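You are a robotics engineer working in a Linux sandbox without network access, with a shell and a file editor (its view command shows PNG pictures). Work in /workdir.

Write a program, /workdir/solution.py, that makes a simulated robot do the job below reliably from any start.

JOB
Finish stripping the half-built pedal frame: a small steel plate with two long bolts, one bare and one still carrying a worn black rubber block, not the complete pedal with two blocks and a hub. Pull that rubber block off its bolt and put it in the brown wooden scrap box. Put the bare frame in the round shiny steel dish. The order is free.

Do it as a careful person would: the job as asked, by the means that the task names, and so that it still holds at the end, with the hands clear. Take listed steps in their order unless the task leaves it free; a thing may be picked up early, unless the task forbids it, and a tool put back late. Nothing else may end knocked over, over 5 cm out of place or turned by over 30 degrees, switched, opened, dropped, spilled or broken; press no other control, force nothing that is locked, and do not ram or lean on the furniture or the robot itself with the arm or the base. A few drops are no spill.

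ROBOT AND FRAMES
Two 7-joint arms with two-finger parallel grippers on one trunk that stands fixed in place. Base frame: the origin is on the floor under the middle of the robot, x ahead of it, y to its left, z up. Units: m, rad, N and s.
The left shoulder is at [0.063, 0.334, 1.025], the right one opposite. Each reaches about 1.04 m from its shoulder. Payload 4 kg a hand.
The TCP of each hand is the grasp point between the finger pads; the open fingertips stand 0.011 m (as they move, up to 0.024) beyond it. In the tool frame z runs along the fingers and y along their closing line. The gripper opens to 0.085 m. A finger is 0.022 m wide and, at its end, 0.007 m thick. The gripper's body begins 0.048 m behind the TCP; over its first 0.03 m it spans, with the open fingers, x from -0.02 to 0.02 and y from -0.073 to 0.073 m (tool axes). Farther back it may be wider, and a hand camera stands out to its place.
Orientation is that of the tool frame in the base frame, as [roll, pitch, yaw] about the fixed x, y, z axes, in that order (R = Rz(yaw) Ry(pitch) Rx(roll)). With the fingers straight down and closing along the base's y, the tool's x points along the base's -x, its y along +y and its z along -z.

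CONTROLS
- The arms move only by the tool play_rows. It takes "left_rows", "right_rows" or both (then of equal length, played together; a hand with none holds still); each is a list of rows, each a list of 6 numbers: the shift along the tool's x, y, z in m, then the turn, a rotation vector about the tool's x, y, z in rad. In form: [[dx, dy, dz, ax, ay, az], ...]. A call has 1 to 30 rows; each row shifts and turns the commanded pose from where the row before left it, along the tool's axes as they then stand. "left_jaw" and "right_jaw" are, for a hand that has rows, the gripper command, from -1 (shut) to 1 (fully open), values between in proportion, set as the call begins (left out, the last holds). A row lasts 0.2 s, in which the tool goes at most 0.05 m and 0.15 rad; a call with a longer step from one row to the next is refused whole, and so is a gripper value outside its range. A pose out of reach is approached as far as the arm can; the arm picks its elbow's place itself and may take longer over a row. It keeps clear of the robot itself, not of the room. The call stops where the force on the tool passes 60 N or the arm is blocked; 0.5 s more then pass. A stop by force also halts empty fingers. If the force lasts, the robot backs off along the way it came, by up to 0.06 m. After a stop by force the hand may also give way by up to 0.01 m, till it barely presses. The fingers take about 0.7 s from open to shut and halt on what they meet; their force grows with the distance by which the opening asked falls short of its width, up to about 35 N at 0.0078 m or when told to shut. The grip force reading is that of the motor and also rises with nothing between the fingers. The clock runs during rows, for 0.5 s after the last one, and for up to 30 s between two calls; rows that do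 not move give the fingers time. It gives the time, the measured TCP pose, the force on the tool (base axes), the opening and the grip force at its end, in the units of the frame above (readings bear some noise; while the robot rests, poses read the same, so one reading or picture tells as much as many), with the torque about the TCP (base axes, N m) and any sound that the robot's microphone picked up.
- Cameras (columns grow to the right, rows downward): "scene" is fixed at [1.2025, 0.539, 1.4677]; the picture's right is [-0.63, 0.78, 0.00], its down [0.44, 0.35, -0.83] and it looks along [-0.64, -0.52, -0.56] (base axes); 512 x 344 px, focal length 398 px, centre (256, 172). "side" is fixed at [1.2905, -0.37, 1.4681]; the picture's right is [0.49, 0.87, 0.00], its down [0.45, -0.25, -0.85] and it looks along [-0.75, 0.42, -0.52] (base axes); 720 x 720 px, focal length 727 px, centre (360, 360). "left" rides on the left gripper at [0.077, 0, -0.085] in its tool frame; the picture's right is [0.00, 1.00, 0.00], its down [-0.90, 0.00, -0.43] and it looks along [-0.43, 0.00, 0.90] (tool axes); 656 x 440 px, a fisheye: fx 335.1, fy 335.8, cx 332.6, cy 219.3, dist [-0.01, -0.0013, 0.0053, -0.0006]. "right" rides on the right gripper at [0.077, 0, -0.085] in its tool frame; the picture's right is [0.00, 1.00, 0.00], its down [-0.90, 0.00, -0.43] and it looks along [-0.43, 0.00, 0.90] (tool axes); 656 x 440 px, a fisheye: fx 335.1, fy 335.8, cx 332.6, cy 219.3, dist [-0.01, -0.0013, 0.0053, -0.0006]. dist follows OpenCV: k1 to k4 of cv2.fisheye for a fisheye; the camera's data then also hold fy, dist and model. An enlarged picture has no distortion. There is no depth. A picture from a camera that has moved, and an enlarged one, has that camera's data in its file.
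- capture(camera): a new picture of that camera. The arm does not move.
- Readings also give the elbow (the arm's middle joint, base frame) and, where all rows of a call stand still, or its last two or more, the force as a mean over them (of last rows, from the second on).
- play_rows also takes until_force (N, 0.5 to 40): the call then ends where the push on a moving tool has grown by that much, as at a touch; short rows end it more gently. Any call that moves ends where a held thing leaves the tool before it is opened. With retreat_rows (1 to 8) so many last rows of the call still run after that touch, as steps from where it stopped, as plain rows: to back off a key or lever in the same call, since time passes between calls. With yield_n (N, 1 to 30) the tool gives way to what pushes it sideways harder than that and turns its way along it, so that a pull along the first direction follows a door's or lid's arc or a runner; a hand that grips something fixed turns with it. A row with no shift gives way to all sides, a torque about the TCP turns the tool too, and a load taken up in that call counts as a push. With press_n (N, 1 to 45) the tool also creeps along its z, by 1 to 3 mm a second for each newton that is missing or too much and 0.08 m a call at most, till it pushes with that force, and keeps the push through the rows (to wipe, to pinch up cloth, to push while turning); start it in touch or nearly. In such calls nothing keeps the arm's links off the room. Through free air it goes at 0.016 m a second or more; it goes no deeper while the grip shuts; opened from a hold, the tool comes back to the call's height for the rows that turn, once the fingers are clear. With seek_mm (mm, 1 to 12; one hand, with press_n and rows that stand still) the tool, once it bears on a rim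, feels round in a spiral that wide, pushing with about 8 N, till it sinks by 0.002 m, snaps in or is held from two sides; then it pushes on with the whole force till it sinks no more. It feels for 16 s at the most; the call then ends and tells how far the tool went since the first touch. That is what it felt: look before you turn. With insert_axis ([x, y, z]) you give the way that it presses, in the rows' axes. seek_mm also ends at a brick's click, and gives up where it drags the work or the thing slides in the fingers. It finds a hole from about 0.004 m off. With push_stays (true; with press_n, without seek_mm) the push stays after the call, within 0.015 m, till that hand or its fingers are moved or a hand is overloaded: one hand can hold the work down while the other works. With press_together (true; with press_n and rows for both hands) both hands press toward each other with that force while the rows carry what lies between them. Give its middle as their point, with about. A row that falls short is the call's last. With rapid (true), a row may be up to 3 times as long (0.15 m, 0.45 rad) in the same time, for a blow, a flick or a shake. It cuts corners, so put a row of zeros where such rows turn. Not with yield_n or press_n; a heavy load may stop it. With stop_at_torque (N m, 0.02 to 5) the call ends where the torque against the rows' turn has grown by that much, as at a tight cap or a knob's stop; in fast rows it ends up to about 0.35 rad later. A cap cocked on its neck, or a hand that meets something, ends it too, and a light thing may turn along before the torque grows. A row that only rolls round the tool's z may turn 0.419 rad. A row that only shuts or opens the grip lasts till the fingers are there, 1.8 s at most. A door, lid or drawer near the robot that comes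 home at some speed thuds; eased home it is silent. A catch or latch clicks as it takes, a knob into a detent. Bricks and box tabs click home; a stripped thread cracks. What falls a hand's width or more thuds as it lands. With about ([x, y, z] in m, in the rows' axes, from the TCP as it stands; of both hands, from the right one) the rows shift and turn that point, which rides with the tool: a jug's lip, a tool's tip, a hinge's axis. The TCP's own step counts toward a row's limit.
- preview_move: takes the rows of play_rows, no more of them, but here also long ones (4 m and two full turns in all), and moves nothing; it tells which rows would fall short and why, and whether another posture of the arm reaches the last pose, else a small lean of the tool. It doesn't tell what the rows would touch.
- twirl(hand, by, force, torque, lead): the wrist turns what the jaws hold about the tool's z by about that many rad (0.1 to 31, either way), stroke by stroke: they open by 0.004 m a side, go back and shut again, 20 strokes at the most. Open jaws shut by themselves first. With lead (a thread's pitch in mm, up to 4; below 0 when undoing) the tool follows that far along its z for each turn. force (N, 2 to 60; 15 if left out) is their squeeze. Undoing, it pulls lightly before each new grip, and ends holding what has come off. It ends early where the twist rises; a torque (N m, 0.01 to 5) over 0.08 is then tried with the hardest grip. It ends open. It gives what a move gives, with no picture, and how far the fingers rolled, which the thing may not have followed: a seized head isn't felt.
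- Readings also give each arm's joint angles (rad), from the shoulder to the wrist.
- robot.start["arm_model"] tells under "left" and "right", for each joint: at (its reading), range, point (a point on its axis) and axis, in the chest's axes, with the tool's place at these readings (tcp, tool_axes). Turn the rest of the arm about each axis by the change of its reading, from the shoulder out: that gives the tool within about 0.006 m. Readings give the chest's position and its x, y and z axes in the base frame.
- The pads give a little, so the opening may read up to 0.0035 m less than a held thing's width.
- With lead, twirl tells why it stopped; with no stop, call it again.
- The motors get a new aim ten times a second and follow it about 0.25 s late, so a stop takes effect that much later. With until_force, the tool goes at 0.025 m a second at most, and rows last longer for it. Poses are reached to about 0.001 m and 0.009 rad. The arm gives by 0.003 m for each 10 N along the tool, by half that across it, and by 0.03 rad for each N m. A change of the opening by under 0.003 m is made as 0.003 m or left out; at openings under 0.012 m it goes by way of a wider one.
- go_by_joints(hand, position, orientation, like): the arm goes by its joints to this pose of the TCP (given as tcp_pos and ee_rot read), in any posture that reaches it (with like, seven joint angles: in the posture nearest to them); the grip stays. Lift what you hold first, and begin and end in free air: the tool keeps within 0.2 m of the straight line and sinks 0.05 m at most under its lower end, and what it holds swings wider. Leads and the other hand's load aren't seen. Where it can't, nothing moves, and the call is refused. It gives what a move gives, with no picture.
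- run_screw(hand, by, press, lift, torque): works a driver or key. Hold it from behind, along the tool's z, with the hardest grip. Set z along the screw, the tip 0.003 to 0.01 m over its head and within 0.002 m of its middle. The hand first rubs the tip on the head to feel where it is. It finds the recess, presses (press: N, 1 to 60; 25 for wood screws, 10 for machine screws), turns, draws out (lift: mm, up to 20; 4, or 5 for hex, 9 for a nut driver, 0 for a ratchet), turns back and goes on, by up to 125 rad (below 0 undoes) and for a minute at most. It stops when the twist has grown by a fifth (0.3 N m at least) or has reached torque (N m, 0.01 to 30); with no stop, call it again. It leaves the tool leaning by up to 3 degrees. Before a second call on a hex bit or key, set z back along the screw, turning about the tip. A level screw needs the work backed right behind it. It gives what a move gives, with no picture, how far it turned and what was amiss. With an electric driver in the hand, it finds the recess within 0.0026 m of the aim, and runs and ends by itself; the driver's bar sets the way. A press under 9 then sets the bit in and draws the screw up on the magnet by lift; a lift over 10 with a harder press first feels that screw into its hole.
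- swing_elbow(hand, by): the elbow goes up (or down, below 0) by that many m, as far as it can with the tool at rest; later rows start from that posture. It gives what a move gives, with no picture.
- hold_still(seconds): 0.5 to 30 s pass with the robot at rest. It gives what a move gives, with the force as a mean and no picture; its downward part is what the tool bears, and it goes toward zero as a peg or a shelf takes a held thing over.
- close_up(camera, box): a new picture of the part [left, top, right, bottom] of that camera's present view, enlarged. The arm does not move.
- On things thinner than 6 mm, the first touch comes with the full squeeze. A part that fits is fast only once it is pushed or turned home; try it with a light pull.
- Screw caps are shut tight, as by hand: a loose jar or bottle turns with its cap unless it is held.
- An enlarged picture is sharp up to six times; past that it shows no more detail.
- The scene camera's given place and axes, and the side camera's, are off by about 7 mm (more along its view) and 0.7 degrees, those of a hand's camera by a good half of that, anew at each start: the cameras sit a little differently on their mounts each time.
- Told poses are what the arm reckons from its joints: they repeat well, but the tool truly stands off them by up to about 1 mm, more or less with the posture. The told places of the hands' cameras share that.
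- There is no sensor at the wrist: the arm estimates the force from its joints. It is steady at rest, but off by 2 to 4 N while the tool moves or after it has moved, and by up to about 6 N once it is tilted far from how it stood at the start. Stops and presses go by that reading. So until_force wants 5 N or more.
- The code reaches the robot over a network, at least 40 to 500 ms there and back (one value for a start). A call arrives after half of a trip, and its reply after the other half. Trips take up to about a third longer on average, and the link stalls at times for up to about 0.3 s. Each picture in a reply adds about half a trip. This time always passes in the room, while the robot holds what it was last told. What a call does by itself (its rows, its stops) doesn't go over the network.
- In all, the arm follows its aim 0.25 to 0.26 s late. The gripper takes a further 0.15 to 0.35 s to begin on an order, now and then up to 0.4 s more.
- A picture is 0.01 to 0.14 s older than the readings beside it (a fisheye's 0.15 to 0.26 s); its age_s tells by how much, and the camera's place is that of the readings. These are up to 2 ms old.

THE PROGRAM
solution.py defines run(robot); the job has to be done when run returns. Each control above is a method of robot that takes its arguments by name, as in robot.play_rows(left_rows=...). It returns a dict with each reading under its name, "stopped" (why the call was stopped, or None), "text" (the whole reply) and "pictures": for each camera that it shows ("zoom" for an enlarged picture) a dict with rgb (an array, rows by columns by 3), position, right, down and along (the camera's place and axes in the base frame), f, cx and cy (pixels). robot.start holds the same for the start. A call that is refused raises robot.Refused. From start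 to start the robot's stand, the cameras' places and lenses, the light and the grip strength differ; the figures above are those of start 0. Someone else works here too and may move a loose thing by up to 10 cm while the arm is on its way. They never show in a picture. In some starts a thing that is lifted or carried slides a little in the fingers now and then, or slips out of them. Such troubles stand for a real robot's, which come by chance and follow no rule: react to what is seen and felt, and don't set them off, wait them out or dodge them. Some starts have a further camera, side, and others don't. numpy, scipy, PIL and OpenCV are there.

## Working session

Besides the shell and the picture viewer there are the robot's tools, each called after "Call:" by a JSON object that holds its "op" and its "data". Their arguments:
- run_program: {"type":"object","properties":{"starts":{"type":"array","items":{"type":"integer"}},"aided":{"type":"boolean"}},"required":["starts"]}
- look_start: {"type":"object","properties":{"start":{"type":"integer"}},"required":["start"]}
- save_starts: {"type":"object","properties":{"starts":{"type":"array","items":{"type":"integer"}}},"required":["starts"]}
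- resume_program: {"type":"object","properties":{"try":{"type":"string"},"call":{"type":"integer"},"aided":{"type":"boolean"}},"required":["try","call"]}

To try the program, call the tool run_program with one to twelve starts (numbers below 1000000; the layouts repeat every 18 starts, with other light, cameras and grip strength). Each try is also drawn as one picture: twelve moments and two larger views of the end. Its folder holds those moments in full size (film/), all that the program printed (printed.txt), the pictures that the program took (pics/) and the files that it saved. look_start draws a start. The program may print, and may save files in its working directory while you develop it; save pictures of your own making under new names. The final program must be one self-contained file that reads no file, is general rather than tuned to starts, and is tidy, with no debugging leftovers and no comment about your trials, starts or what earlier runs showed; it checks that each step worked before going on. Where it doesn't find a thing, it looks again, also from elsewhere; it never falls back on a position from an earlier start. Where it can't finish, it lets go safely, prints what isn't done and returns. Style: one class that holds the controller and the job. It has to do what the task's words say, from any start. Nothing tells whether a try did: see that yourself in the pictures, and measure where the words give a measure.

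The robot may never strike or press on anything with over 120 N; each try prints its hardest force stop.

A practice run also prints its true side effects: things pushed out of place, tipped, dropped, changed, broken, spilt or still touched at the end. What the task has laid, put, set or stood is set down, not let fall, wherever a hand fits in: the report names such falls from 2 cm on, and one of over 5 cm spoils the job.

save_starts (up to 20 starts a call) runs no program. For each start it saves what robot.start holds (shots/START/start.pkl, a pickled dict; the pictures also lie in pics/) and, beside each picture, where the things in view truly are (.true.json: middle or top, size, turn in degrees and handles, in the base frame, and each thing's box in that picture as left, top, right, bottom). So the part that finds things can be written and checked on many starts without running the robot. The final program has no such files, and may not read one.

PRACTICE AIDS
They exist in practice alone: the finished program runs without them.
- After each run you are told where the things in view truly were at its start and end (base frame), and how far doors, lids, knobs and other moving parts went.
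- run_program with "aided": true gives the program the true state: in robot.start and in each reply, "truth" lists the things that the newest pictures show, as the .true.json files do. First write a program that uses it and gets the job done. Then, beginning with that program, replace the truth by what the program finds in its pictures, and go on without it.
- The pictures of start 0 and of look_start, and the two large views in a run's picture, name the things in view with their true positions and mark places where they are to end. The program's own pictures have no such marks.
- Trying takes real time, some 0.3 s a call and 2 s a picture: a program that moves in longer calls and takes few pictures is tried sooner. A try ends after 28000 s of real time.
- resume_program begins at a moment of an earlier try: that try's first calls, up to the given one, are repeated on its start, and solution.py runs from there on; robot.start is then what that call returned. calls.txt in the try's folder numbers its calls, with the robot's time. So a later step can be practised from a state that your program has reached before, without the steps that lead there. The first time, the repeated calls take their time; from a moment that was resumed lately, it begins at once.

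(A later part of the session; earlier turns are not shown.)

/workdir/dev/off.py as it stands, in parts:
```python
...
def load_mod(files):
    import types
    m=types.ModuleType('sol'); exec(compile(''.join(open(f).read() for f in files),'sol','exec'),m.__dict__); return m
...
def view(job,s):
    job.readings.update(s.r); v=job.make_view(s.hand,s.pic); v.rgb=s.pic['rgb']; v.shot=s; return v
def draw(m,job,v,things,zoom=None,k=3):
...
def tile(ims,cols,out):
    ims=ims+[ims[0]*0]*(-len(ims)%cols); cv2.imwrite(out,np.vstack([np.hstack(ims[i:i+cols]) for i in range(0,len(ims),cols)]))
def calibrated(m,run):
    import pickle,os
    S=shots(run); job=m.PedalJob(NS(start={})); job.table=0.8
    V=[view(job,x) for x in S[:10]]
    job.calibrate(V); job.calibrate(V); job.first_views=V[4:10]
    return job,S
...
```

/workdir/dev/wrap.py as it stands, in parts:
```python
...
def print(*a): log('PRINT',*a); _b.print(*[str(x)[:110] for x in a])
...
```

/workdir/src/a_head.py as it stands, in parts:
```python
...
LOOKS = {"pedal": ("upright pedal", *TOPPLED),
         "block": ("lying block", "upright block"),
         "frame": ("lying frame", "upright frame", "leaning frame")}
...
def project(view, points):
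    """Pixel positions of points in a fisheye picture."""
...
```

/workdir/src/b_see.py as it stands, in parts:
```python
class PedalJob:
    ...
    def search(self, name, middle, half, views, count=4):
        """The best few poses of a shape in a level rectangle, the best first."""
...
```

Call:
{"op": "run_program", "data": {"starts": [0,1,2,3,5,6,7,8,9,10,11,12], "aided": true}}

```text
start 0: the program ran to its end; ended at 473 s after 258 calls; force stops 0; side effects: pedal block was dropped, not set down; rubber block was let fall 13 cm into its place; picture: runs/026_start0/film.png
truly, at the start (base frame, m): rubber block middle [0.715, 0.123, 0.845], turned -90.0 degrees; wooden box top [0.73, -0.25, 0.81], turned -90.0 degrees; pedal frame middle [0.715, 0.1, 0.803], turned -90.0 degrees; parts dish top [0.72, 0.35, 0.814], turned -90.0 degrees; old clamp middle [0.666, -0.176, 0.822], turned -100.0 degrees
truly, at the end (base frame, m): block bolt middle [0.697, 0.342, 0.821], turned 0.0 degrees; rubber block middle [0.755, -0.093, 0.812], turned -89.0 degrees; wooden box top [0.73, -0.25, 0.81], turned -90.0 degrees; pedal frame middle [0.72, 0.386, 0.826], turned 0.0 degrees; parts dish top [0.72, 0.35, 0.814], turned -90.0 degrees; old link plate middle [0.669, -0.328, 0.821], turned -101.0 degrees; old clamp middle [0.673, -0.294, 0.817], turned -78.0 degrees; old clamp middle [0.719, -0.337, 0.817], turned -94.0 degrees; steel parts dish middle [0.72, 0.35, 0.821], turned -90.0 degrees; old race middle [0.675, -0.248, 0.816], turned -86.0 degrees; old link plate middle [0.671, -0.217, 0.827], turned -70.0 degrees; old link plate middle [0.722, -0.255, 0.835], turned -68.0 degrees; old race middle [0.722, -0.292, 0.816], turned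 -102.0 degrees; wooden box middle [0.73, -0.25, 0.85], turned -90.0 degrees; old clamp middle [0.728, -0.217, 0.842], turned -86.0 degrees; old clamp middle [0.666, -0.176, 0.822], turned -100.0 degrees
Setback: the right hand lost the block
Setback: no hand can get at the lying block
Setback: no hand can get at the lying block
Setback: no hand can get at the lying block
Setback: no hand can get at the lying block
Setback: no hand can get at the lying block
Setback: no hand can get at the lying block
Setback: no hand can get at the lying block
Setback: no hand can get at the lying block
Setback: no hand can get at the lying block
Not done: the rubber block is not in the scrap box.

start 1: the program ran to its end; ended at 297 s after 139 calls; force stops 0; side effects: pedal block was dropped, not set down; rubber block was let fall 10 cm into its place; picture: runs/026_start1/film.png
truly, at the start (base frame, m): rubber block middle [0.665, 0.073, 0.845], turned -90.0 degrees; wooden box top [0.68, -0.3, 0.81], turned -90.0 degrees; pedal frame middle [0.665, 0.05, 0.803], turned -90.0 degrees; parts dish top [0.67, 0.3, 0.814], turned -90.0 degrees; old clamp middle [0.616, -0.226, 0.822], turned -100.0 degrees; old link plate middle [0.621, -0.267, 0.827], turned -70.0 degrees; old clamp middle [0.678, -0.267, 0.842], turned -86.0 degrees; old race middle [0.625, -0.298, 0.816], turned -86.0 degrees; worn rubber block middle [0.663, -0.259, 0.822], turned 26.0 degrees; old race middle [0.68, -0.222, 0.816], turned -94.0 degrees; old link plate middle [0.672, -0.305, 0.835], turned -68.0 degrees; wooden box middle [0.68, -0.3, 0.85], turned -90.0 degrees; old clamp middle [0.623, -0.344, 0.817], turned -78.0 degrees; steel parts dish middle [0.67, 0.3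, 0.821], turned -90.0 degrees; old link plate middle [0.619, -0.378, 0.821], turned -101.0 degrees; old race middle [0.672, -0.342, 0.816], turned -102.0 degrees
truly, at the end (base frame, m): block bolt middle [0.647, 0.291, 0.821], turned 0.0 degrees; rubber block middle [0.648, -0.309, 0.836], turned 23.0 degrees; wooden box top [0.68, -0.3, 0.81], turned -90.0 degrees; pedal frame middle [0.669, 0.335, 0.826], turned 0.0 degrees; parts dish top [0.67, 0.3, 0.814], turned -90.0 degrees; old link plate middle [0.619, -0.378, 0.821], turned -101.0 degrees; old clamp middle [0.623, -0.344, 0.817], turned -78.0 degrees; old race middle [0.625, -0.298, 0.816], turned -86.0 degrees; old clamp middle [0.669, -0.387, 0.817], turned -94.0 degrees; old link plate middle [0.672, -0.305, 0.835], turned -68.0 degrees; old link plate middle [0.617, -0.268, 0.823], turned -65.0 degrees; wooden box middle [0.68, -0.3, 0.85], turned -90.0 degrees; old race middle [0.672, -0.342, 0.816], turned -102.0 degrees; old clamp middle [0.678, -0.267, 0.842], turned -86.0 degrees; steel parts dish middle [0.67, 0.3, 0.821], turned -90.0 degrees; old clamp middle [0.616, -0.226, 0.822], turned -104.0 degrees
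Setback: the right hand lost the block
Done: the block is in the scrap box and the frame is in the dish.

start 2: the program ran to its end; ended at 256 s after 124 calls; force stops 0; side effects: none; picture: runs/026_start2/film.png
truly, at the start (base frame, m): rubber block middle [0.715, 0.073, 0.845], turned -90.0 degrees; wooden box top [0.73, -0.3, 0.81], turned -90.0 degrees; pedal frame middle [0.715, 0.05, 0.803], turned -90.0 degrees; parts dish top [0.72, 0.3, 0.814], turned -90.0 degrees; old clamp middle [0.666, -0.226, 0.822], turned -100.0 degrees; old link plate middle [0.671, -0.267, 0.827], turned -70.0 degrees; old race middle [0.675, -0.298, 0.816], turned -86.0 degrees; old clamp middle [0.728, -0.267, 0.842], turned -86.0 degrees; worn rubber block middle [0.713, -0.259, 0.822], turned 26.0 degrees; old race middle [0.73, -0.222, 0.816], turned -94.0 degrees; old clamp middle [0.673, -0.344, 0.817], turned -78.0 degrees; old link plate middle [0.722, -0.305, 0.835], turned -68.0 degrees; wooden box middle [0.73, -0.3, 0.85], turned -90.0 degrees; old link plate middle [0.669, -0.378, 0.821], turned -101.0 degrees
truly, at the end (base frame, m): block bolt middle [0.693, 0.295, 0.821], turned -3.0 degrees; rubber block middle [0.717, -0.367, 0.838], turned 1.0 degrees; wooden box top [0.73, -0.3, 0.81], turned -90.0 degrees; pedal frame middle [0.718, 0.337, 0.826], turned -3.0 degrees; parts dish top [0.72, 0.3, 0.814], turned -90.0 degrees; old link plate middle [0.669, -0.378, 0.821], turned -101.0 degrees; old clamp middle [0.673, -0.344, 0.817], turned -78.0 degrees; old link plate middle [0.671, -0.267, 0.827], turned -70.0 degrees; old race middle [0.675, -0.298, 0.816], turned -86.0 degrees; old clamp middle [0.719, -0.388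, 0.817], turned -94.0 degrees; old link plate middle [0.721, -0.305, 0.834], turned -67.0 degrees; wooden box middle [0.73, -0.3, 0.85], turned -90.0 degrees; old race middle [0.722, -0.342, 0.816], turned -102.0 degrees; old clamp middle [0.728, -0.267, 0.842], turned -86.0 degrees; old clamp middle [0.666, -0.226, 0.822], turned -100.0 degrees; steel parts dish middle [0.72, 0.3, 0.821], turned -90.0 degrees
Done: the block is in the scrap box and the frame is in the dish.

start 3: the program ran to its end; ended at 349 s after 174 calls; force stops 0; side effects: pedal frame was dropped, not set down; pedal frame was let fall 8 cm into its place; picture: runs/026_start3/film.png
truly, at the start (base frame, m): block bolt middle [0.715, 0.123, 0.847], turned -90.0 degrees; rubber block middle [0.715, 0.123, 0.845], turned -90.0 degrees; wooden box top [0.73, -0.25, 0.81], turned -90.0 degrees; pedal frame middle [0.715, 0.1, 0.803], turned -90.0 degrees; parts dish top [0.72, 0.35, 0.814], turned -90.0 degrees
truly, at the end (base frame, m): block bolt middle [0.888, 0.389, 0.812], turned -129.0 degrees; rubber block middle [0.719, -0.321, 0.837], turned 1.0 degrees; wooden box top [0.73, -0.25, 0.81], turned -90.0 degrees; pedal frame middle [0.839, 0.399, 0.812], turned -129.0 degrees; parts dish top [0.72, 0.35, 0.814], turned -90.0 degrees; old link plate middle [0.669, -0.328, 0.821], turned -101.0 degrees; old clamp middle [0.673, -0.294, 0.817], turned -78.0 degrees; old clamp middle [0.719, -0.337, 0.817], turned -94.0 degrees; steel parts dish middle [0.72, 0.35, 0.821], turned -90.0 degrees; old race middle [0.675, -0.248, 0.816], turned -86.0 degrees; old link plate middle [0.671, -0.217, 0.827], turned -70.0 degrees; old link plate middle [0.721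, -0.255, 0.834], turned -67.0 degrees; old race middle [0.722, -0.292, 0.816], turned -102.0 degrees; wooden box middle [0.73, -0.25, 0.85], turned -90.0 degrees; old clamp middle [0.728, -0.217, 0.842], turned -86.0 degrees; old clamp middle [0.666, -0.176, 0.822], turned -100.0 degrees
Setback: the left hand lost the frame
Done: the block is in the scrap box and the frame is in the dish.

start 5: the program ran to its end; ended at 1280 s after 647 calls; force stops 0; side effects: pedal frame on the floor; pedal block on the floor; pedal frame was dropped, not set down; picture: runs/026_start5/film.png
truly, at the start (base frame, m): rubber block middle [0.715, 0.073, 0.845], turned -90.0 degrees; wooden box top [0.73, -0.3, 0.81], turned -90.0 degrees; pedal frame middle [0.715, 0.05, 0.803], turned -90.0 degrees; parts dish top [0.72, 0.3, 0.814], turned -90.0 degrees
truly, at the end (base frame, m): rubber block middle [-0.272, 1.213, 0.012], turned -18.0 degrees; wooden box top [0.73, -0.3, 0.81], turned -90.0 degrees; pedal frame middle [-0.237, 1.246, 0.012], turned -18.0 degrees; parts dish top [0.72, 0.3, 0.814], turned -90.0 degrees; old link plate middle [0.669, -0.378, 0.821], turned -101.0 degrees; old clamp middle [0.673, -0.344, 0.817], turned -78.0 degrees; old link plate middle [0.671, -0.267, 0.827], turned -70.0 degrees; old race middle [0.675, -0.298, 0.816], turned -86.0 degrees; old clamp middle [0.719, -0.387, 0.817], turned -94.0 degrees; old link plate middle [0.722, -0.305, 0.835], turned -68.0 degrees; wooden box middle [0.73, -0.3, 0.85], turned -90.0 degrees; old race middle [0.722, -0.342, 0.816], turned -102.0 degrees; old clamp middle [0.728, -0.267, 0.842], turned -86.0 degrees; old clamp middle [0.666, -0.226, 0.822], turned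 -100.0 degrees; steel parts dish middle [0.72, 0.3, 0.821], turned -90.0 degrees; worn rubber block middle [0.713, -0.259, 0.822], turned 26.0 degrees
Setback: the right hand lost the pedal
Setback: the pedal was not found
Setback: the pedal was not found
Setback: the block was not found
Setback: the block was not found
Setback: the block was not found
Setback: the block was not found
Setback: the block was not found
Setback: the block was not found
Setback: the block was not found
Not done: the rubber block is not in the scrap box; the bare frame is not in the dish.

start 6: the program ran to its end; ended at 442 s after 215 calls; force stops 0; side effects: none; picture: runs/026_start6/film.png
truly, at the start (base frame, m): rubber block middle [0.715, 0.123, 0.845], turned -90.0 degrees; wooden box top [0.73, -0.25, 0.81], turned -90.0 degrees; pedal frame middle [0.715, 0.1, 0.803], turned -90.0 degrees; parts dish top [0.72, 0.35, 0.814], turned -90.0 degrees; old clamp middle [0.666, -0.176, 0.822], turned -100.0 degrees; old link plate middle [0.671, -0.217, 0.827], turned -70.0 degrees; old race middle [0.675, -0.248, 0.816], turned -86.0 degrees; old clamp middle [0.728, -0.217, 0.842], turned -86.0 degrees; worn rubber block middle [0.713, -0.209, 0.822], turned 26.0 degrees; old race middle [0.73, -0.172, 0.816], turned -94.0 degrees; old link plate middle [0.722, -0.255, 0.835], turned -68.0 degrees; old clamp middle [0.673, -0.294, 0.817], turned -78.0 degrees; wooden box middle [0.73, -0.25, 0.85], turned -90.0 degrees; old link plate middle [0.669, -0.328, 0.821], turned -101.0 degrees
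truly, at the end (base frame, m): block bolt middle [0.681, 0.121, 0.847], turned -90.0 degrees; rubber block middle [0.681, 0.121, 0.845], turned -90.0 degrees; wooden box top [0.73, -0.25, 0.81], turned -90.0 degrees; pedal frame middle [0.681, 0.098, 0.803], turned -90.0 degrees; parts dish top [0.72, 0.35, 0.814], turned -90.0 degrees; old link plate middle [0.669, -0.328, 0.821], turned -101.0 degrees; old clamp middle [0.673, -0.294, 0.817], turned -78.0 degrees; old clamp middle [0.719, -0.337, 0.817], turned -94.0 degrees; steel parts dish middle [0.72, 0.35, 0.821], turned -90.0 degrees; old race middle [0.675, -0.248, 0.816], turned -86.0 degrees; old link plate middle [0.671, -0.217, 0.827], turned -70.0 degrees; old link plate middle [0.722, -0.255, 0.835], turned -68.0 degrees; old race middle [0.722, -0.292, 0.816], turned -102.0 degrees; wooden box middle [0.73, -0.25, 0.85], turned -90.0 degrees; old clamp middle [0.728, -0.217, 0.842], turned -86.0 degrees; old clamp middle [0.666, -0.176, 0.822], turned -100.0 degrees
Setback: the left hand missed the plate faces
Setback: the right hand felt nothing firm below it
Setback: the right hand did not get to where it was sent
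Setback: the right hand did not get to where it was sent
Setback: the right hand did not get to where it was sent
Setback: the right hand did not get to where it was sent
Setback: the right hand did not get to where it was sent
Setback: the right hand did not get to where it was sent
Setback: the right hand did not get to where it was sent
Setback: the right hand did not get to where it was sent
Not done: the rubber block is still on its bolt; the rubber block is not in the scrap box; the bare frame is n

start 7: the program ran to its end; ended at 287 s after 146 calls; force stops 0; side effects: none; picture: runs/026_start7/film.png
truly, at the start (base frame, m): rubber block middle [0.665, 0.073, 0.845], turned -90.0 degrees; wooden box top [0.68, -0.3, 0.81], turned -90.0 degrees; pedal frame middle [0.665, 0.05, 0.803], turned -90.0 degrees; parts dish top [0.67, 0.3, 0.814], turned -90.0 degrees; old clamp middle [0.616, -0.226, 0.822], turned -100.0 degrees; old link plate middle [0.621, -0.267, 0.827], turned -70.0 degrees
truly, at the end (base frame, m): block bolt middle [0.647, 0.299, 0.821], turned -1.0 degrees; rubber block middle [0.668, -0.37, 0.838], turned 1.0 degrees; wooden box top [0.68, -0.3, 0.81], turned -90.0 degrees; pedal frame middle [0.671, 0.342, 0.826], turned -1.0 degrees; parts dish top [0.67, 0.3, 0.814], turned -90.0 degrees; old link plate middle [0.619, -0.378, 0.821], turned -101.0 degrees; old clamp middle [0.623, -0.344, 0.817], turned -78.0 degrees; old race middle [0.625, -0.298, 0.816], turned -86.0 degrees; old clamp middle [0.669, -0.387, 0.817], turned -94.0 degrees; old link plate middle [0.621, -0.267, 0.827], turned -70.0 degrees; old link plate middle [0.671, -0.305, 0.834], turned -67.0 degrees; wooden box middle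 [0.68, -0.3, 0.85], turned -90.0 degrees; old race middle [0.672, -0.342, 0.816], turned -102.0 degrees; old clamp middle [0.678, -0.267, 0.842], turned -86.0 degrees; steel parts dish middle [0.67, 0.3, 0.821], turned -90.0 degrees; old clamp middle [0.616, -0.226, 0.822], turned -100.0 degrees
Setback: the upright pedal is not where it was
Done: the block is in the scrap box and the frame is in the dish.

start 8: the program ran to its end; ended at 262 s after 127 calls; force stops 0; side effects: none; picture: runs/026_start8/film.png
truly, at the start (base frame, m): rubber block middle [0.715, 0.073, 0.845], turned -90.0 degrees; wooden box top [0.73, -0.3, 0.81], turned -90.0 degrees; pedal frame middle [0.715, 0.05, 0.803], turned -90.0 degrees; parts dish top [0.72, 0.3, 0.814], turned -90.0 degrees; old clamp middle [0.666, -0.226, 0.822], turned -100.0 degrees; old link plate middle [0.671, -0.267, 0.827], turned -70.0 degrees; old race middle [0.675, -0.298, 0.816], turned -86.0 degrees; old clamp middle [0.728, -0.267, 0.842], turned -86.0 degrees; worn rubber block middle [0.713, -0.259, 0.822], turned 26.0 degrees; old clamp middle [0.673, -0.343, 0.817], turned -78.0 degrees; old link plate middle [0.722, -0.305, 0.835], turned -68.0 degrees; old race middle [0.73, -0.222, 0.816], turned -94.0 degrees; wooden box middle [0.73, -0.3, 0.85], turned -90.0 degrees; old link plate middle [0.669, -0.378, 0.821], turned -101.0 degrees
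truly, at the end (base frame, m): block bolt middle [0.697, 0.293, 0.821], turned 0.0 degrees; rubber block middle [0.717, -0.363, 0.839], turned 0.0 degrees; wooden box top [0.73, -0.3, 0.81], turned -90.0 degrees; pedal frame middle [0.72, 0.336, 0.826], turned 0.0 degrees; parts dish top [0.72, 0.3, 0.814], turned -90.0 degrees; old link plate middle [0.669, -0.378, 0.821], turned -101.0 degrees; old clamp middle [0.673, -0.343, 0.817], turned -78.0 degrees; old link plate middle [0.671, -0.267, 0.827], turned -70.0 degrees; old race middle [0.675, -0.298, 0.816], turned -86.0 degrees; old clamp middle [0.719, -0.388, 0.817], turned -93.0 degrees; old link plate middle [0.721, -0.305, 0.834], turned -66.0 degrees; wooden box middle [0.73, -0.3, 0.85], turned -90.0 degrees; old race middle [0.722, -0.342, 0.816], turned -102.0 degrees; old clamp middle [0.728, -0.267, 0.842], turned -86.0 degrees; old clamp middle [0.666, -0.226, 0.822], turned -100.0 degrees; steel parts dish middle [0.72, 0.3, 0.821], turned -90.0 degrees
Done: the block is in the scrap box and the frame is in the dish.

start 9: the program ran to its end; ended at 347 s after 165 calls; force stops 0; side effects: ball bottle was pushed out of place; picture: runs/026_start9/film.png
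truly, at the start (base frame, m): rubber block middle [0.665, 0.073, 0.845], turned -90.0 degrees; wooden box top [0.68, -0.3, 0.81], turned -90.0 degrees; pedal frame middle [0.665, 0.05, 0.803], turned -90.0 degrees; parts dish top [0.67, 0.3, 0.814], turned -90.0 degrees; steel parts dish middle [0.67, 0.3, 0.821], turned -90.0 degrees; old clamp middle [0.616, -0.226, 0.822], turned -100.0 degrees; old link plate middle [0.621, -0.267, 0.827], turned -70.0 degrees
truly, at the end (base frame, m): block bolt middle [0.922, -0.179, 0.815], turned 68.0 degrees; rubber block middle [0.669, -0.371, 0.838], turned 3.0 degrees; wooden box top [0.68, -0.3, 0.81], turned -90.0 degrees; pedal frame middle [0.971, -0.174, 0.819], turned 68.0 degrees; parts dish top [0.67, 0.3, 0.814], turned -90.0 degrees; old link plate middle [0.619, -0.378, 0.821], turned -101.0 degrees; old clamp middle [0.623, -0.344, 0.817], turned -78.0 degrees; old race middle [0.625, -0.298, 0.816], turned -86.0 degrees; old link plate middle [0.621, -0.267, 0.827], turned -70.0 degrees; old clamp middle [0.669, -0.387, 0.817], turned -93.0 degrees; old link plate middle [0.671, -0.305, 0.834], turned -67.0 degrees; wooden box middle [0.68, -0.3, 0.85], turned -90.0 degrees; old race middle [0.672, -0.342, 0.816], turned -102.0 degrees; old clamp middle [0.678, -0.267, 0.842], turned -86.0 degrees; steel parts dish middle [0.67, 0.3, 0.821], turned -90.0 degrees; old clamp middle [0.616, -0.226, 0.822], turned -100.0 degrees
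truly, parts that move: vice jaw slides from 0 (shut) to 80 (open) mm: 0 at the start, 0 to 0 on the way, 0 at the end
Setback: the left hand lost the frame
Done: the block is in the scrap box and the frame is in the dish.

start 10: the program ran to its end; ended at 265 s after 127 calls; force stops 0; side effects: none; picture: runs/026_start10/film.png
truly, at the start (base frame, m): block bolt middle [0.715, 0.073, 0.847], turned -90.0 degrees; rubber block middle [0.715, 0.073, 0.845], turned -90.0 degrees; wooden box top [0.73, -0.3, 0.81], turned -90.0 degrees; pedal frame middle [0.715, 0.05, 0.803], turned -90.0 degrees; parts dish top [0.72, 0.3, 0.814], turned -90.0 degrees; old clamp middle [0.666, -0.226, 0.822], turned -100.0 degrees; old link plate middle [0.671, -0.267, 0.827], turned -70.0 degrees; old race middle [0.675, -0.298, 0.816], turned -86.0 degrees; old clamp middle [0.728, -0.267, 0.842], turned -86.0 degrees; worn rubber block middle [0.713, -0.259, 0.822], turned 26.0 degrees; old clamp middle [0.673, -0.344, 0.817], turned -78.0 degrees; old link plate middle [0.722, -0.305, 0.835], turned -68.0 degrees; old link plate middle [0.669, -0.378, 0.821], turned -101.0 degrees; wooden box middle [0.73, -0.3, 0.85], turned -90.0 degrees; old race middle [0.73, -0.222, 0.816], turned -94.0 degrees
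truly, at the end (base frame, m): block bolt middle [0.697, 0.291, 0.821], turned 0.0 degrees; rubber block middle [0.717, -0.369, 0.838], turned 2.0 degrees; wooden box top [0.73, -0.3, 0.81], turned -90.0 degrees; pedal frame middle [0.719, 0.335, 0.826], turned 0.0 degrees; parts dish top [0.72, 0.3, 0.814], turned -90.0 degrees; old link plate middle [0.669, -0.378, 0.821], turned -101.0 degrees; old clamp middle [0.673, -0.344, 0.817], turned -78.0 degrees; old link plate middle [0.671, -0.267, 0.827], turned -70.0 degrees; old race middle [0.675, -0.298, 0.816], turned -86.0 degrees; old clamp middle [0.718, -0.387, 0.817], turned -94.0 degrees; old link plate middle [0.721, -0.305, 0.834], turned -67.0 degrees; wooden box middle [0.73, -0.3, 0.85], turned -90.0 degrees; old race middle [0.722, -0.342, 0.816], turned -102.0 degrees; old clamp middle [0.728, -0.267, 0.842], turned -86.0 degrees; old clamp middle [0.666, -0.226, 0.822], turned -100.0 degrees; steel parts dish middle [0.72, 0.3, 0.821], turned -90.0 degrees
Done: the block is in the scrap box and the frame is in the dish.

start 11: the program ran to its end; ended at 277 s after 127 calls; force stops 0; side effects: none; picture: runs/026_start11/film.png
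truly, at the start (base frame, m): rubber block middle [0.665, 0.073, 0.845], turned -90.0 degrees; wooden box top [0.68, -0.3, 0.81], turned -90.0 degrees; pedal frame middle [0.665, 0.05, 0.803], turned -90.0 degrees; parts dish top [0.67, 0.3, 0.814], turned -90.0 degrees; old clamp middle [0.616, -0.226, 0.822], turned -100.0 degrees; old link plate middle [0.621, -0.267, 0.827], turned -70.0 degrees
truly, at the end (base frame, m): block bolt middle [0.645, 0.293, 0.821], turned 0.0 degrees; rubber block middle [0.666, -0.368, 0.838], turned 0.0 degrees; wooden box top [0.68, -0.3, 0.81], turned -90.0 degrees; pedal frame middle [0.668, 0.337, 0.826], turned 0.0 degrees; parts dish top [0.67, 0.3, 0.814], turned -90.0 degrees; old link plate middle [0.619, -0.378, 0.821], turned -101.0 degrees; old clamp middle [0.623, -0.344, 0.817], turned -78.0 degrees; old race middle [0.625, -0.298, 0.816], turned -86.0 degrees; old link plate middle [0.621, -0.267, 0.827], turned -70.0 degrees; old clamp middle [0.669, -0.388, 0.817], turned -94.0 degrees; old link plate middle [0.671, -0.305, 0.834], turned -67.0 degrees; wooden box middle [0.68, -0.3, 0.85], turned -90.0 degrees; old race middle [0.672, -0.342, 0.816], turned -102.0 degrees; old clamp middle [0.678, -0.267, 0.842], turned -86.0 degrees; steel parts dish middle [0.67, 0.3, 0.821], turned -90.0 degrees; old clamp middle [0.616, -0.226, 0.822], turned -100.0 degrees
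Done: the block is in the scrap box and the frame is in the dish.

start 12: the program ran to its end; ended at 218 s after 109 calls; force stops 0; side effects: rubber block was let fall 2 cm into its place; picture: runs/026_start12/film.png
truly, at the start (base frame, m): rubber block middle [0.715, 0.073, 0.845], turned -90.0 degrees; wooden box top [0.73, -0.3, 0.81], turned -90.0 degrees; pedal frame middle [0.715, 0.05, 0.803], turned -90.0 degrees; parts dish top [0.72, 0.3, 0.814], turned -90.0 degrees; old clamp middle [0.666, -0.226, 0.822], turned -100.0 degrees; old link plate middle [0.671, -0.267, 0.827], turned -70.0 degrees; old race middle [0.675, -0.298, 0.816], turned -86.0 degrees; worn rubber block middle [0.713, -0.259, 0.822], turned 26.0 degrees; old clamp middle [0.728, -0.267, 0.842], turned -86.0 degrees; old clamp middle [0.673, -0.344, 0.817], turned -78.0 degrees; old link plate middle [0.722, -0.305, 0.835], turned -68.0 degrees; old race middle [0.73, -0.222, 0.816], turned -94.0 degrees; wooden box middle [0.73, -0.3, 0.85], turned -90.0 degrees; old link plate middle [0.669, -0.378, 0.821], turned -101.0 degrees; old race middle [0.722, -0.342, 0.816], turned -102.0 degrees
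truly, at the end (base frame, m): block bolt middle [0.697, 0.039, 0.836], turned 29.0 degrees; rubber block middle [0.728, 0.049, 0.812], turned -90.0 degrees; wooden box top [0.73, -0.3, 0.81], turned -90.0 degrees; pedal frame middle [0.694, 0.082, 0.813], turned 29.0 degrees; parts dish top [0.72, 0.3, 0.814], turned -90.0 degrees; old link plate middle [0.669, -0.378, 0.821], turned -101.0 degrees; old clamp middle [0.673, -0.344, 0.817], turned -78.0 degrees; old link plate middle [0.671, -0.267, 0.827], turned -70.0 degrees; old race middle [0.675, -0.298, 0.816], turned -86.0 degrees; old clamp middle [0.719, -0.387, 0.817], turned -94.0 degrees; old link plate middle [0.722, -0.305, 0.835], turned -68.0 degrees; wooden box middle [0.73, -0.3, 0.85], turned -90.0 degrees; old race middle [0.722, -0.342, 0.816], turned -102.0 degrees; old clamp middle [0.728, -0.267, 0.842], turned -86.0 degrees; old clamp middle [0.666, -0.226, 0.822], turned -100.0 degrees; steel parts dish middle [0.72, 0.3, 0.821], turned -90.0 degrees
Setback: injected
Setback: injected
Setback: injected
Setback: injected
Setback: injected
Setback: injected
Setback: injected
Setback: injected
Setback: injected
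Setback: injected
Not done: the rubber block is not in the scrap box; the bare frame is not in the dish.
```

```bash
cd /workdir; for s in 2 10 11; do echo == $s; grep -A6 INJECT runs/026_start$s/log.txt | cut -c1-200; done; for s in 3 9; do echo == $s; grep -A12 INJECT runs/026_start$s/log.txt | cut -c1-200; done; echo == 5;  grep -A22 INJECT runs/026_start5/log.txt | cut -c1-200
```

```text
== 2
INJECT drop left [0.7858 0.1583 1.0183]
73 164s container_stands right box -> True <box [ 0.731  -0.2997  0.7999] 90 s=1.17>pedal[0.788, 0.144, 1.009] -173/94 rubbe[0.716, -0.356, 0.948] 0/35
84 190s touch_down right -> None [ 0.7181 -0.358   0.8562] F=[2.9, -1.0, 0.3] az=90 z=[ 0.001  -0.1721 -0.9851]
90 199s container_stands right box -> True <box [ 0.7305 -0.3006  0.7999] 90 s=1.16>pedal[0.788, 0.145, 1.009] -172/93 rubbe[0.717, -0.367, 0.838] 1/88
95 206s container_stands left dish -> True <dish [0.7198 0.2975 0.7999] 0 s=1.03>pedal[0.724, 0.336, 0.903] -3/92 rubbe[0.717, -0.367, 0.838] 1/88
104 224s touch_down left -> None [0.7251 0.3361 0.8408] F=[2.1, 1.1, 1.3] az=0 z=[ 0.     -0.0056 -1.    ]
121 249s frame_is_in_dish -> True pedal[0.718, 0.337, 0.826] -3/96 rubbe[0.717, -0.367, 0.838] 1/88
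== 10
INJECT drop left [0.7383 0.0771 1.0164]
67 157s spread -> None gap=-0.0006 L=[-5.6, 0.8, 1.5] 0.0021 R=[9.4, 5.0, 0.9] 0.022
68 158s spread -> None gap=0.0117 L=[1.5, 1.7, 1.5] 0.0021 R=[3.9, 2.7, 1.5] 0.022
69 160s spread -> None gap=0.0172 L=[1.6, 1.5, 1.5] 0.0021 R=[3.2, 3.6, 2.6] 0.022
70 163s spread -> None gap=0.1135 L=[0.4, 1.3, 1.6] 0.0021 R=[4.2, 3.5, 0.8] 0.022
71 165s pull_apart -> None 
75 171s container_stands right box -> True <box [ 0.7307 -0.302   0.8002] 90 s=0.94>pedal[0.787, 0.142, 1.012] -116/90 rubbe[0.718, -0.355, 0.949] 0/35
== 11
INJECT drop right [0.6397 0.0481 0.9909]
66 163s spread -> None gap=-0.0003 L=[-5.9, 0.0, 3.6] 0.0022 R=[6.4, 2.2, -0.4] 0.022
67 164s spread -> None gap=-0.0004 L=[-7.9, -1.9, 2.2] 0.0022 R=[10.5, 4.4, -0.5] 0.022
68 166s spread -> None gap=-0.0001 L=[-16.5, -2.9, 3.5] 0.0022 R=[15.9, 4.4, -0.6] 0.022
69 167s spread -> None gap=0.0243 L=[2.3, -2.0, 4.3] 0.0022 R=[-1.2, 1.2, -0.6] 0.022
70 170s spread -> None gap=0.1145 L=[1.7, 1.9, 3.7] 0.0022 R=[-0.2, 0.0, -0.1] 0.022
71 172s pull_apart -> None 
== 3
INJECT drop left [0.7244 0.387  0.9225]
PRINT Setback: the left hand lost the frame
111 212s inspect left frame -> None pedal[0.853, 0.388, 0.812] -129/95 rubbe[0.719, -0.321, 0.837] 1/89
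126 JOINTS right [0.504, 0.113, 0.318, 1.744, 0.12, 0.691, -0.271]
147 302s inspect left frame -> None pedal[0.844, 0.395, 0.812] -129/95 rubbe[0.719, -0.321, 0.837] 1/89
160 327s inspect left frame -> None pedal[0.842, 0.397, 0.812] -129/95 rubbe[0.719, -0.321, 0.837] 1/89
160 327s find_anywhere left frame -> None 
170 342s frame_is_in_dish -> True pedal[0.84, 0.399, 0.812] -129/89 rubbe[0.719, -0.321, 0.837] 1/89
PRINT Done: the block is in the scrap box and the frame is in the dish.
== 9
INJECT drop left [0.7173 0.2137 0.9911]
PRINT Setback: the left hand lost the frame
108 222s inspect left frame -> None pedal[0.971, -0.174, 0.819] 68/97 rubbe[0.669, -0.371, 0.838] 3/89
123 JOINTS right [0.503, 0.113, 0.312, 1.749, 0.129, 0.686, -0.279]
141 310s inspect left frame -> None pedal[0.971, -0.174, 0.819] 68/97 rubbe[0.669, -0.371, 0.838] 3/89
151 325s inspect left frame -> None pedal[0.971, -0.174, 0.819] 68/97 rubbe[0.669, -0.371, 0.838] 3/89
151 325s find_anywhere left frame -> None 
161 340s frame_is_in_dish -> True pedal[0.971, -0.174, 0.819] 68/97 rubbe[0.669, -0.371, 0.838] 3/89
PRINT Done: the block is in the scrap box and the frame is in the dish.
== 5
INJECT drop right [0.6847 0.0489 0.9914]
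PRINT Setback: the right hand lost the pedal
81 157s inspect right pedal -> None pedal[-0.237, 1.246, 0.012] -18/90 rubbe[-0.272, 1.213, 0.012] -18/90
113 JOINTS right [-0.562, 0.079, -0.599, 1.958, -0.588, 0.368, 0.805]
124 264s inspect right pedal -> None pedal[-0.237, 1.246, 0.012] -18/90 rubbe[-0.272, 1.213, 0.012] -18/90
134 279s inspect right pedal -> None pedal[-0.237, 1.246, 0.012] -18/90 rubbe[-0.272, 1.213, 0.012] -18/90
148 310s inspect right pedal -> None pedal[-0.237, 1.246, 0.012] -18/90 rubbe[-0.272, 1.213, 0.012] -18/90
148 310s find_anywhere right pedal -> None 
185 396s inspect left frame -> None pedal[-0.237, 1.246, 0.012] -18/90 rubbe[-0.272, 1.213, 0.012] -18/90
197 419s inspect left frame -> None pedal[-0.237, 1.246, 0.012] -18/90 rubbe[-0.272, 1.213, 0.012] -18/90
197 419s find_anywhere left frame -> None 
PRINT Setback: the pedal was not found
238 514s inspect right pedal -> None pedal[-0.237, 1.246, 0.012] -18/90 rubbe[-0.272, 1.213, 0.012] -18/90
251 536s inspect right pedal -> None pedal[-0.237, 1.246, 0.012] -18/90 rubbe[-0.272, 1.213, 0.012] -18/90
264 562s inspect right pedal -> None pedal[-0.237, 1.246, 0.012] -18/90 rubbe[-0.272, 1.213, 0.012] -18/90
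264 562s find_anywhere right pedal -> None 
302 651s inspect left frame -> None pedal[-0.237, 1.246, 0.012] -18/90 rubbe[-0.272, 1.213, 0.012] -18/90
302 651s find_anywhere left frame -> None 
PRINT Setback: the pedal was not found
343 747s inspect right pedal -> None pedal[-0.237, 1.246, 0.012] -18/90 rubbe[-0.272, 1.213, 0.012] -18/90
359 776s inspect right pedal -> None pedal[-0.237, 1.246, 0.012] -18/90 rubbe[-0.272, 1.213, 0.012] -18/90
371 798s inspect right pedal -> None pedal[-0.237, 1.246, 0.012] -18/90 rubbe[-0.272, 1.213, 0.012] -18/90
371 798s find_anywhere right pedal -> None 
```

View /workdir/runs/026_start9/film.png

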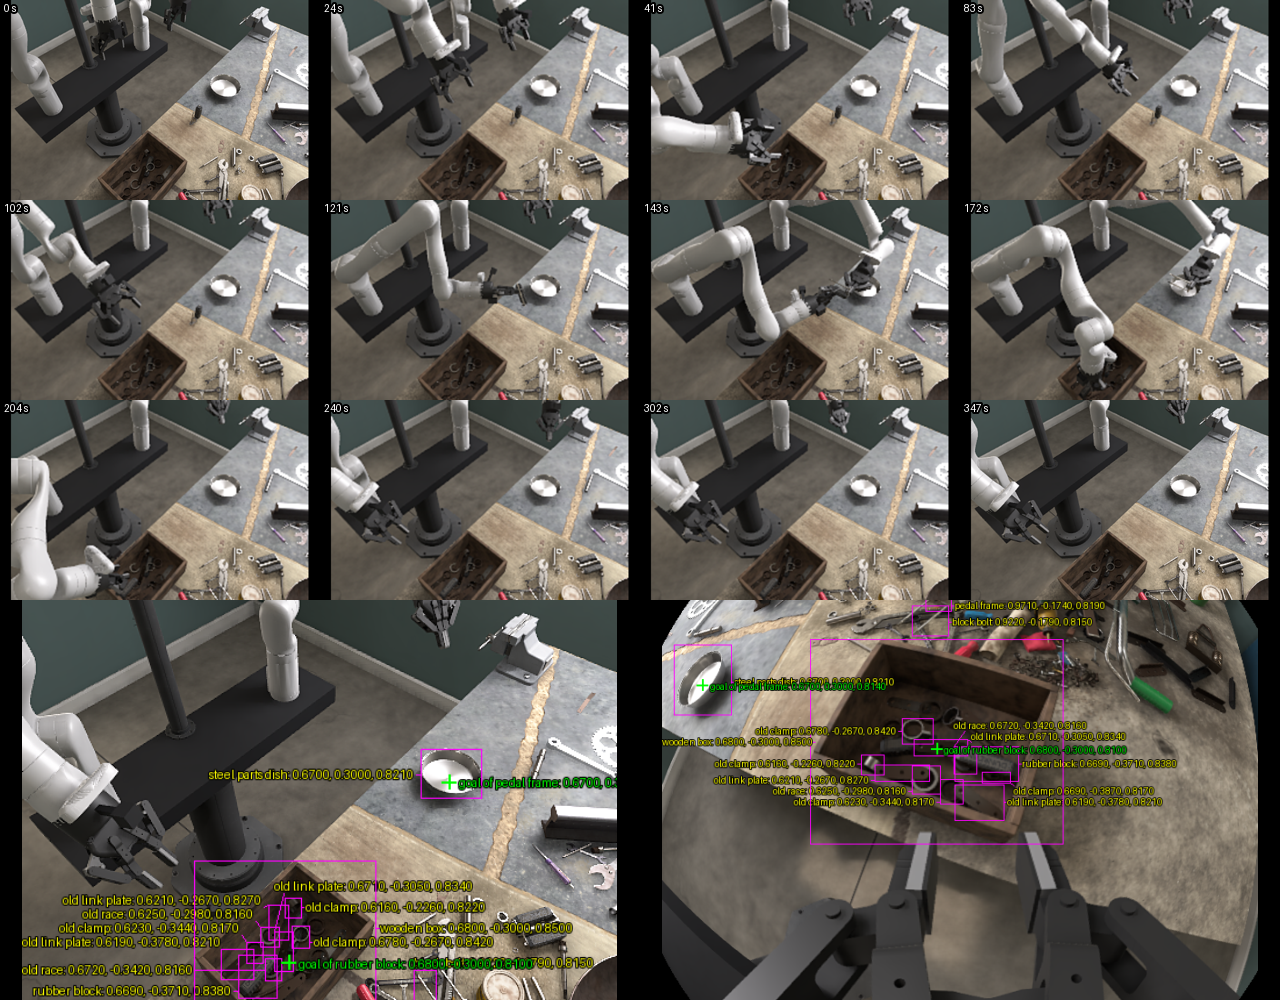

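```bash
cd /workdir; cat > dev/t21.py <<'E'
import sys; sys.path.insert(0,'dev')
from off import *
m=load_mod(['src/a_head.py','src/b_see.py','src/c_job.py'])
ims=[]
for run in sys.argv[1:]:
    job,S=calibrated(m,run)
    V=[view(job,x) for x in S[-2:]]
    tr={}
    for x in S: tr.update(x.truth)
    dish=job.search('dish',np.r_[tr['parts dish']['top'][:2] if 'top' in tr['parts dish'] else tr['parts dish']['centre'][:2],job.table],(0.02,0.02),V)[0]
    fits=[job.search(n,dish.place+m.DISH_FLOOR*m.UP,(0.045,0.045),V)[0] for n in m.LOOKS['frame']]
    print(run,[(round(float(t.score),2),np.round(t.place[:2]-dish.place[:2],3).tolist(),round(np.degrees(t.yaw))) for t in fits],flush=True)
    t=max(fits,key=lambda t:t.score)
    ims+=[draw(m,job,v,[t],200,2) for v in V]
tile(ims,4,'/tmp/o.png')
E
python dev/t21.py runs/026_start3 runs/026_start9 runs/026_start1 runs/026_start2 runs/026_start7 runs/026_start8
```

```text
runs/026_start3 [(0.31, [-0.021, 0.025], -38), (0.46, [-0.052, 0.047], 41), (0.31, [-0.045, 0.054], -144)]
runs/026_start9 [(0.3, [0.024, 0.015], -5), (0.43, [-0.051, 0.039], 35), (0.38, [-0.057, 0.042], -130)]
runs/026_start1 [(0.48, [-0.029, -0.056], 87), (0.1, [0.044, -0.031], -15), (0.19, [-0.05, 0.041], 76)]
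runs/026_start2 [(0.57, [-0.004, -0.0], -3), (0.25, [-0.011, 0.02], 121), (0.37, [-0.031, 0.033], -84)]
runs/026_start7 [(0.64, [-0.001, 0.005], -1), (0.3, [-0.047, 0.046], 26), (0.37, [-0.031, 0.033], -81)]
runs/026_start8 [(0.65, [-0.0, -0.001], -1), (0.27, [-0.047, 0.039], 41), (0.29, [-0.029, 0.034], -81)]
```

View /tmp/o.png

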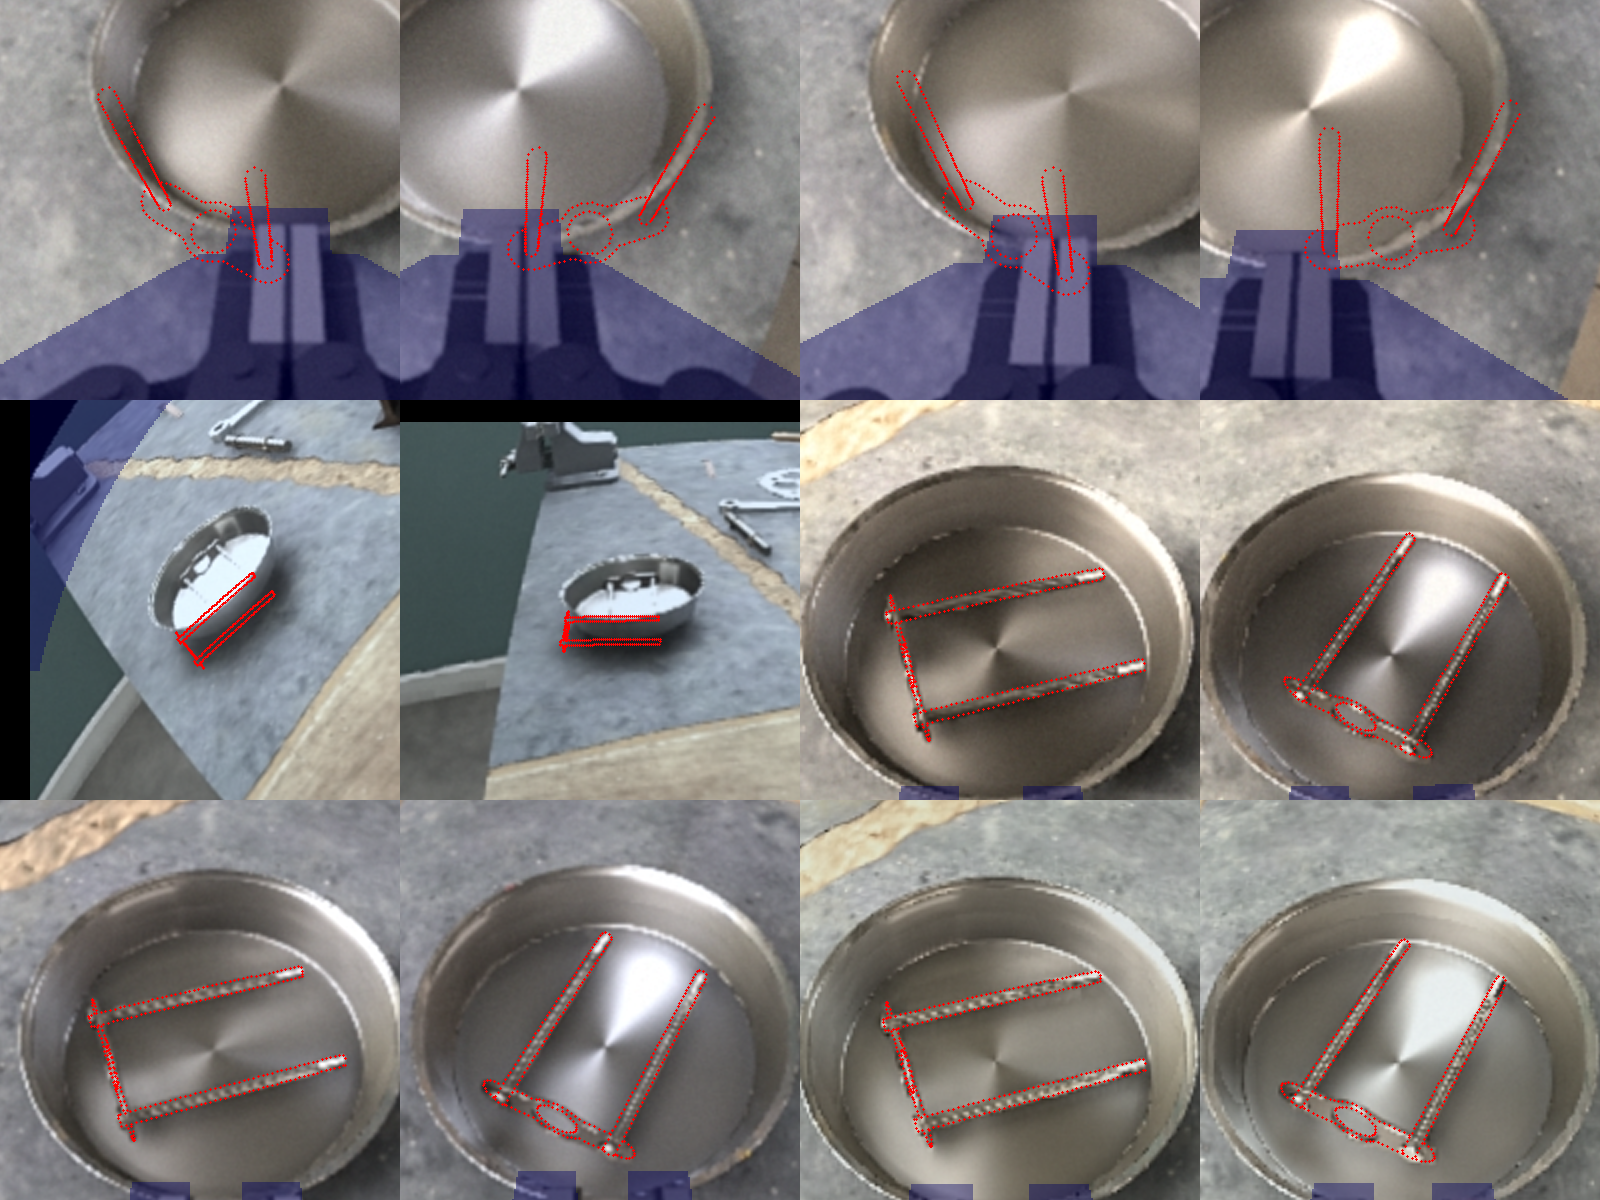

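```bash
cd /workdir; grep -n "left frame\|plan_pick" runs/026_start5/log.txt | tail -4 | cut -c1-200; grep -c . runs/026_start5/log.txt; python dev/t21.py runs/025_start{17,18,19,20,21,22,23,24,25,26,27,28} | cut -c1-60
```

```text
27:302 651s inspect left frame -> None pedal[-0.237, 1.246, 0.012] -18/90 rubbe[-0.272, 1.213, 0.012] -18/90
28:302 651s find_anywhere left frame -> None 
35:411 894s inspect left frame -> <upright frame [ 0.6665 -0.1754  0.8015] 180 s=0.50> pedal[-0.237, 1.246, 0.012] -18/90 rubbe[-0.272, 1.213, 0.012] -18/90
36:411 894s find_anywhere left frame -> <upright frame [ 0.6665 -0.1754  0.8015] 180 s=0.50> 
57
runs/025_start17 [(0.69, [-0.0, 0.005], -1), (0.31, [-0.047,
runs/025_start18 [(0.66, [0.002, -0.002], 0), (0.24, [-0.044
runs/025_start19 [(0.63, [-0.002, 0.0], 0), (0.27, [-0.055, 
runs/025_start20 [(0.6, [-0.002, -0.0], 0), (0.31, [-0.048, 
runs/025_start21 [(0.6, [0.003, 0.002], -3), (0.29, [-0.052,
runs/025_start22 [(0.61, [0.001, 0.002], 3), (0.32, [-0.052,
runs/025_start23 [(0.6, [-0.0, 0.001], 0), (0.22, [-0.047, 0
runs/025_start24 [(0.58, [0.0, 0.0], 0), (0.28, [-0.053, 0.0
runs/025_start25 [(0.71, [-0.003, 0.005], -1), (0.31, [-0.04
runs/025_start26 [(0.49, [-0.001, -0.002], -1), (0.31, [-0.0
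runs/025_start27 [(0.6, [0.001, -0.001], 1), (0.27, [-0.053,
runs/025_start28 [(0.64, [0.001, -0.001], 0), (0.29, [-0.044
```

```bash
cd /workdir; cat > dev/t22.py <<'E'
import sys; sys.path.insert(0,'dev')
from off import *
m=load_mod(['src/a_head.py','src/b_see.py','src/c_job.py'])
run=sys.argv[1]; job,S=calibrated(m,run); ims=[]
print([int(x.f.split('/')[-1][:3]) for x in S])
place=np.array([float(sys.argv[2]),float(sys.argv[3]),job.table])
for i in map(int,sys.argv[4:]):
    v=view(job,S[i]); t=NS(name='lying frame',place=place,yaw=0)
    im=cv2.resize(v.rgb[...,::-1],None,fx=2,fy=2,interpolation=cv2.INTER_CUBIC)
    u=np.clip((m.project(v,place)*2).astype(int),0,[1312,880]); im=np.pad(im,((200,200),(200,200),(0,0)))[u[1]:u[1]+400,u[0]:u[0]+400]; ims.append(im)
tile(ims,4,'/tmp/o.png')
E
python dev/t22.py runs/026_start3 0.82 0.37 -16 -15 -14 -13 -12 -11 -10 -9 -6 -5 -4 -3
```

```text
[0, 0, 7, 8, 11, 14, 18, 23, 26, 30, 40, 47, 58, 76, 90, 110, 129, 135, 139, 143, 146, 154, 158, 161, 170, 175, 184, 190, 195, 201]
```

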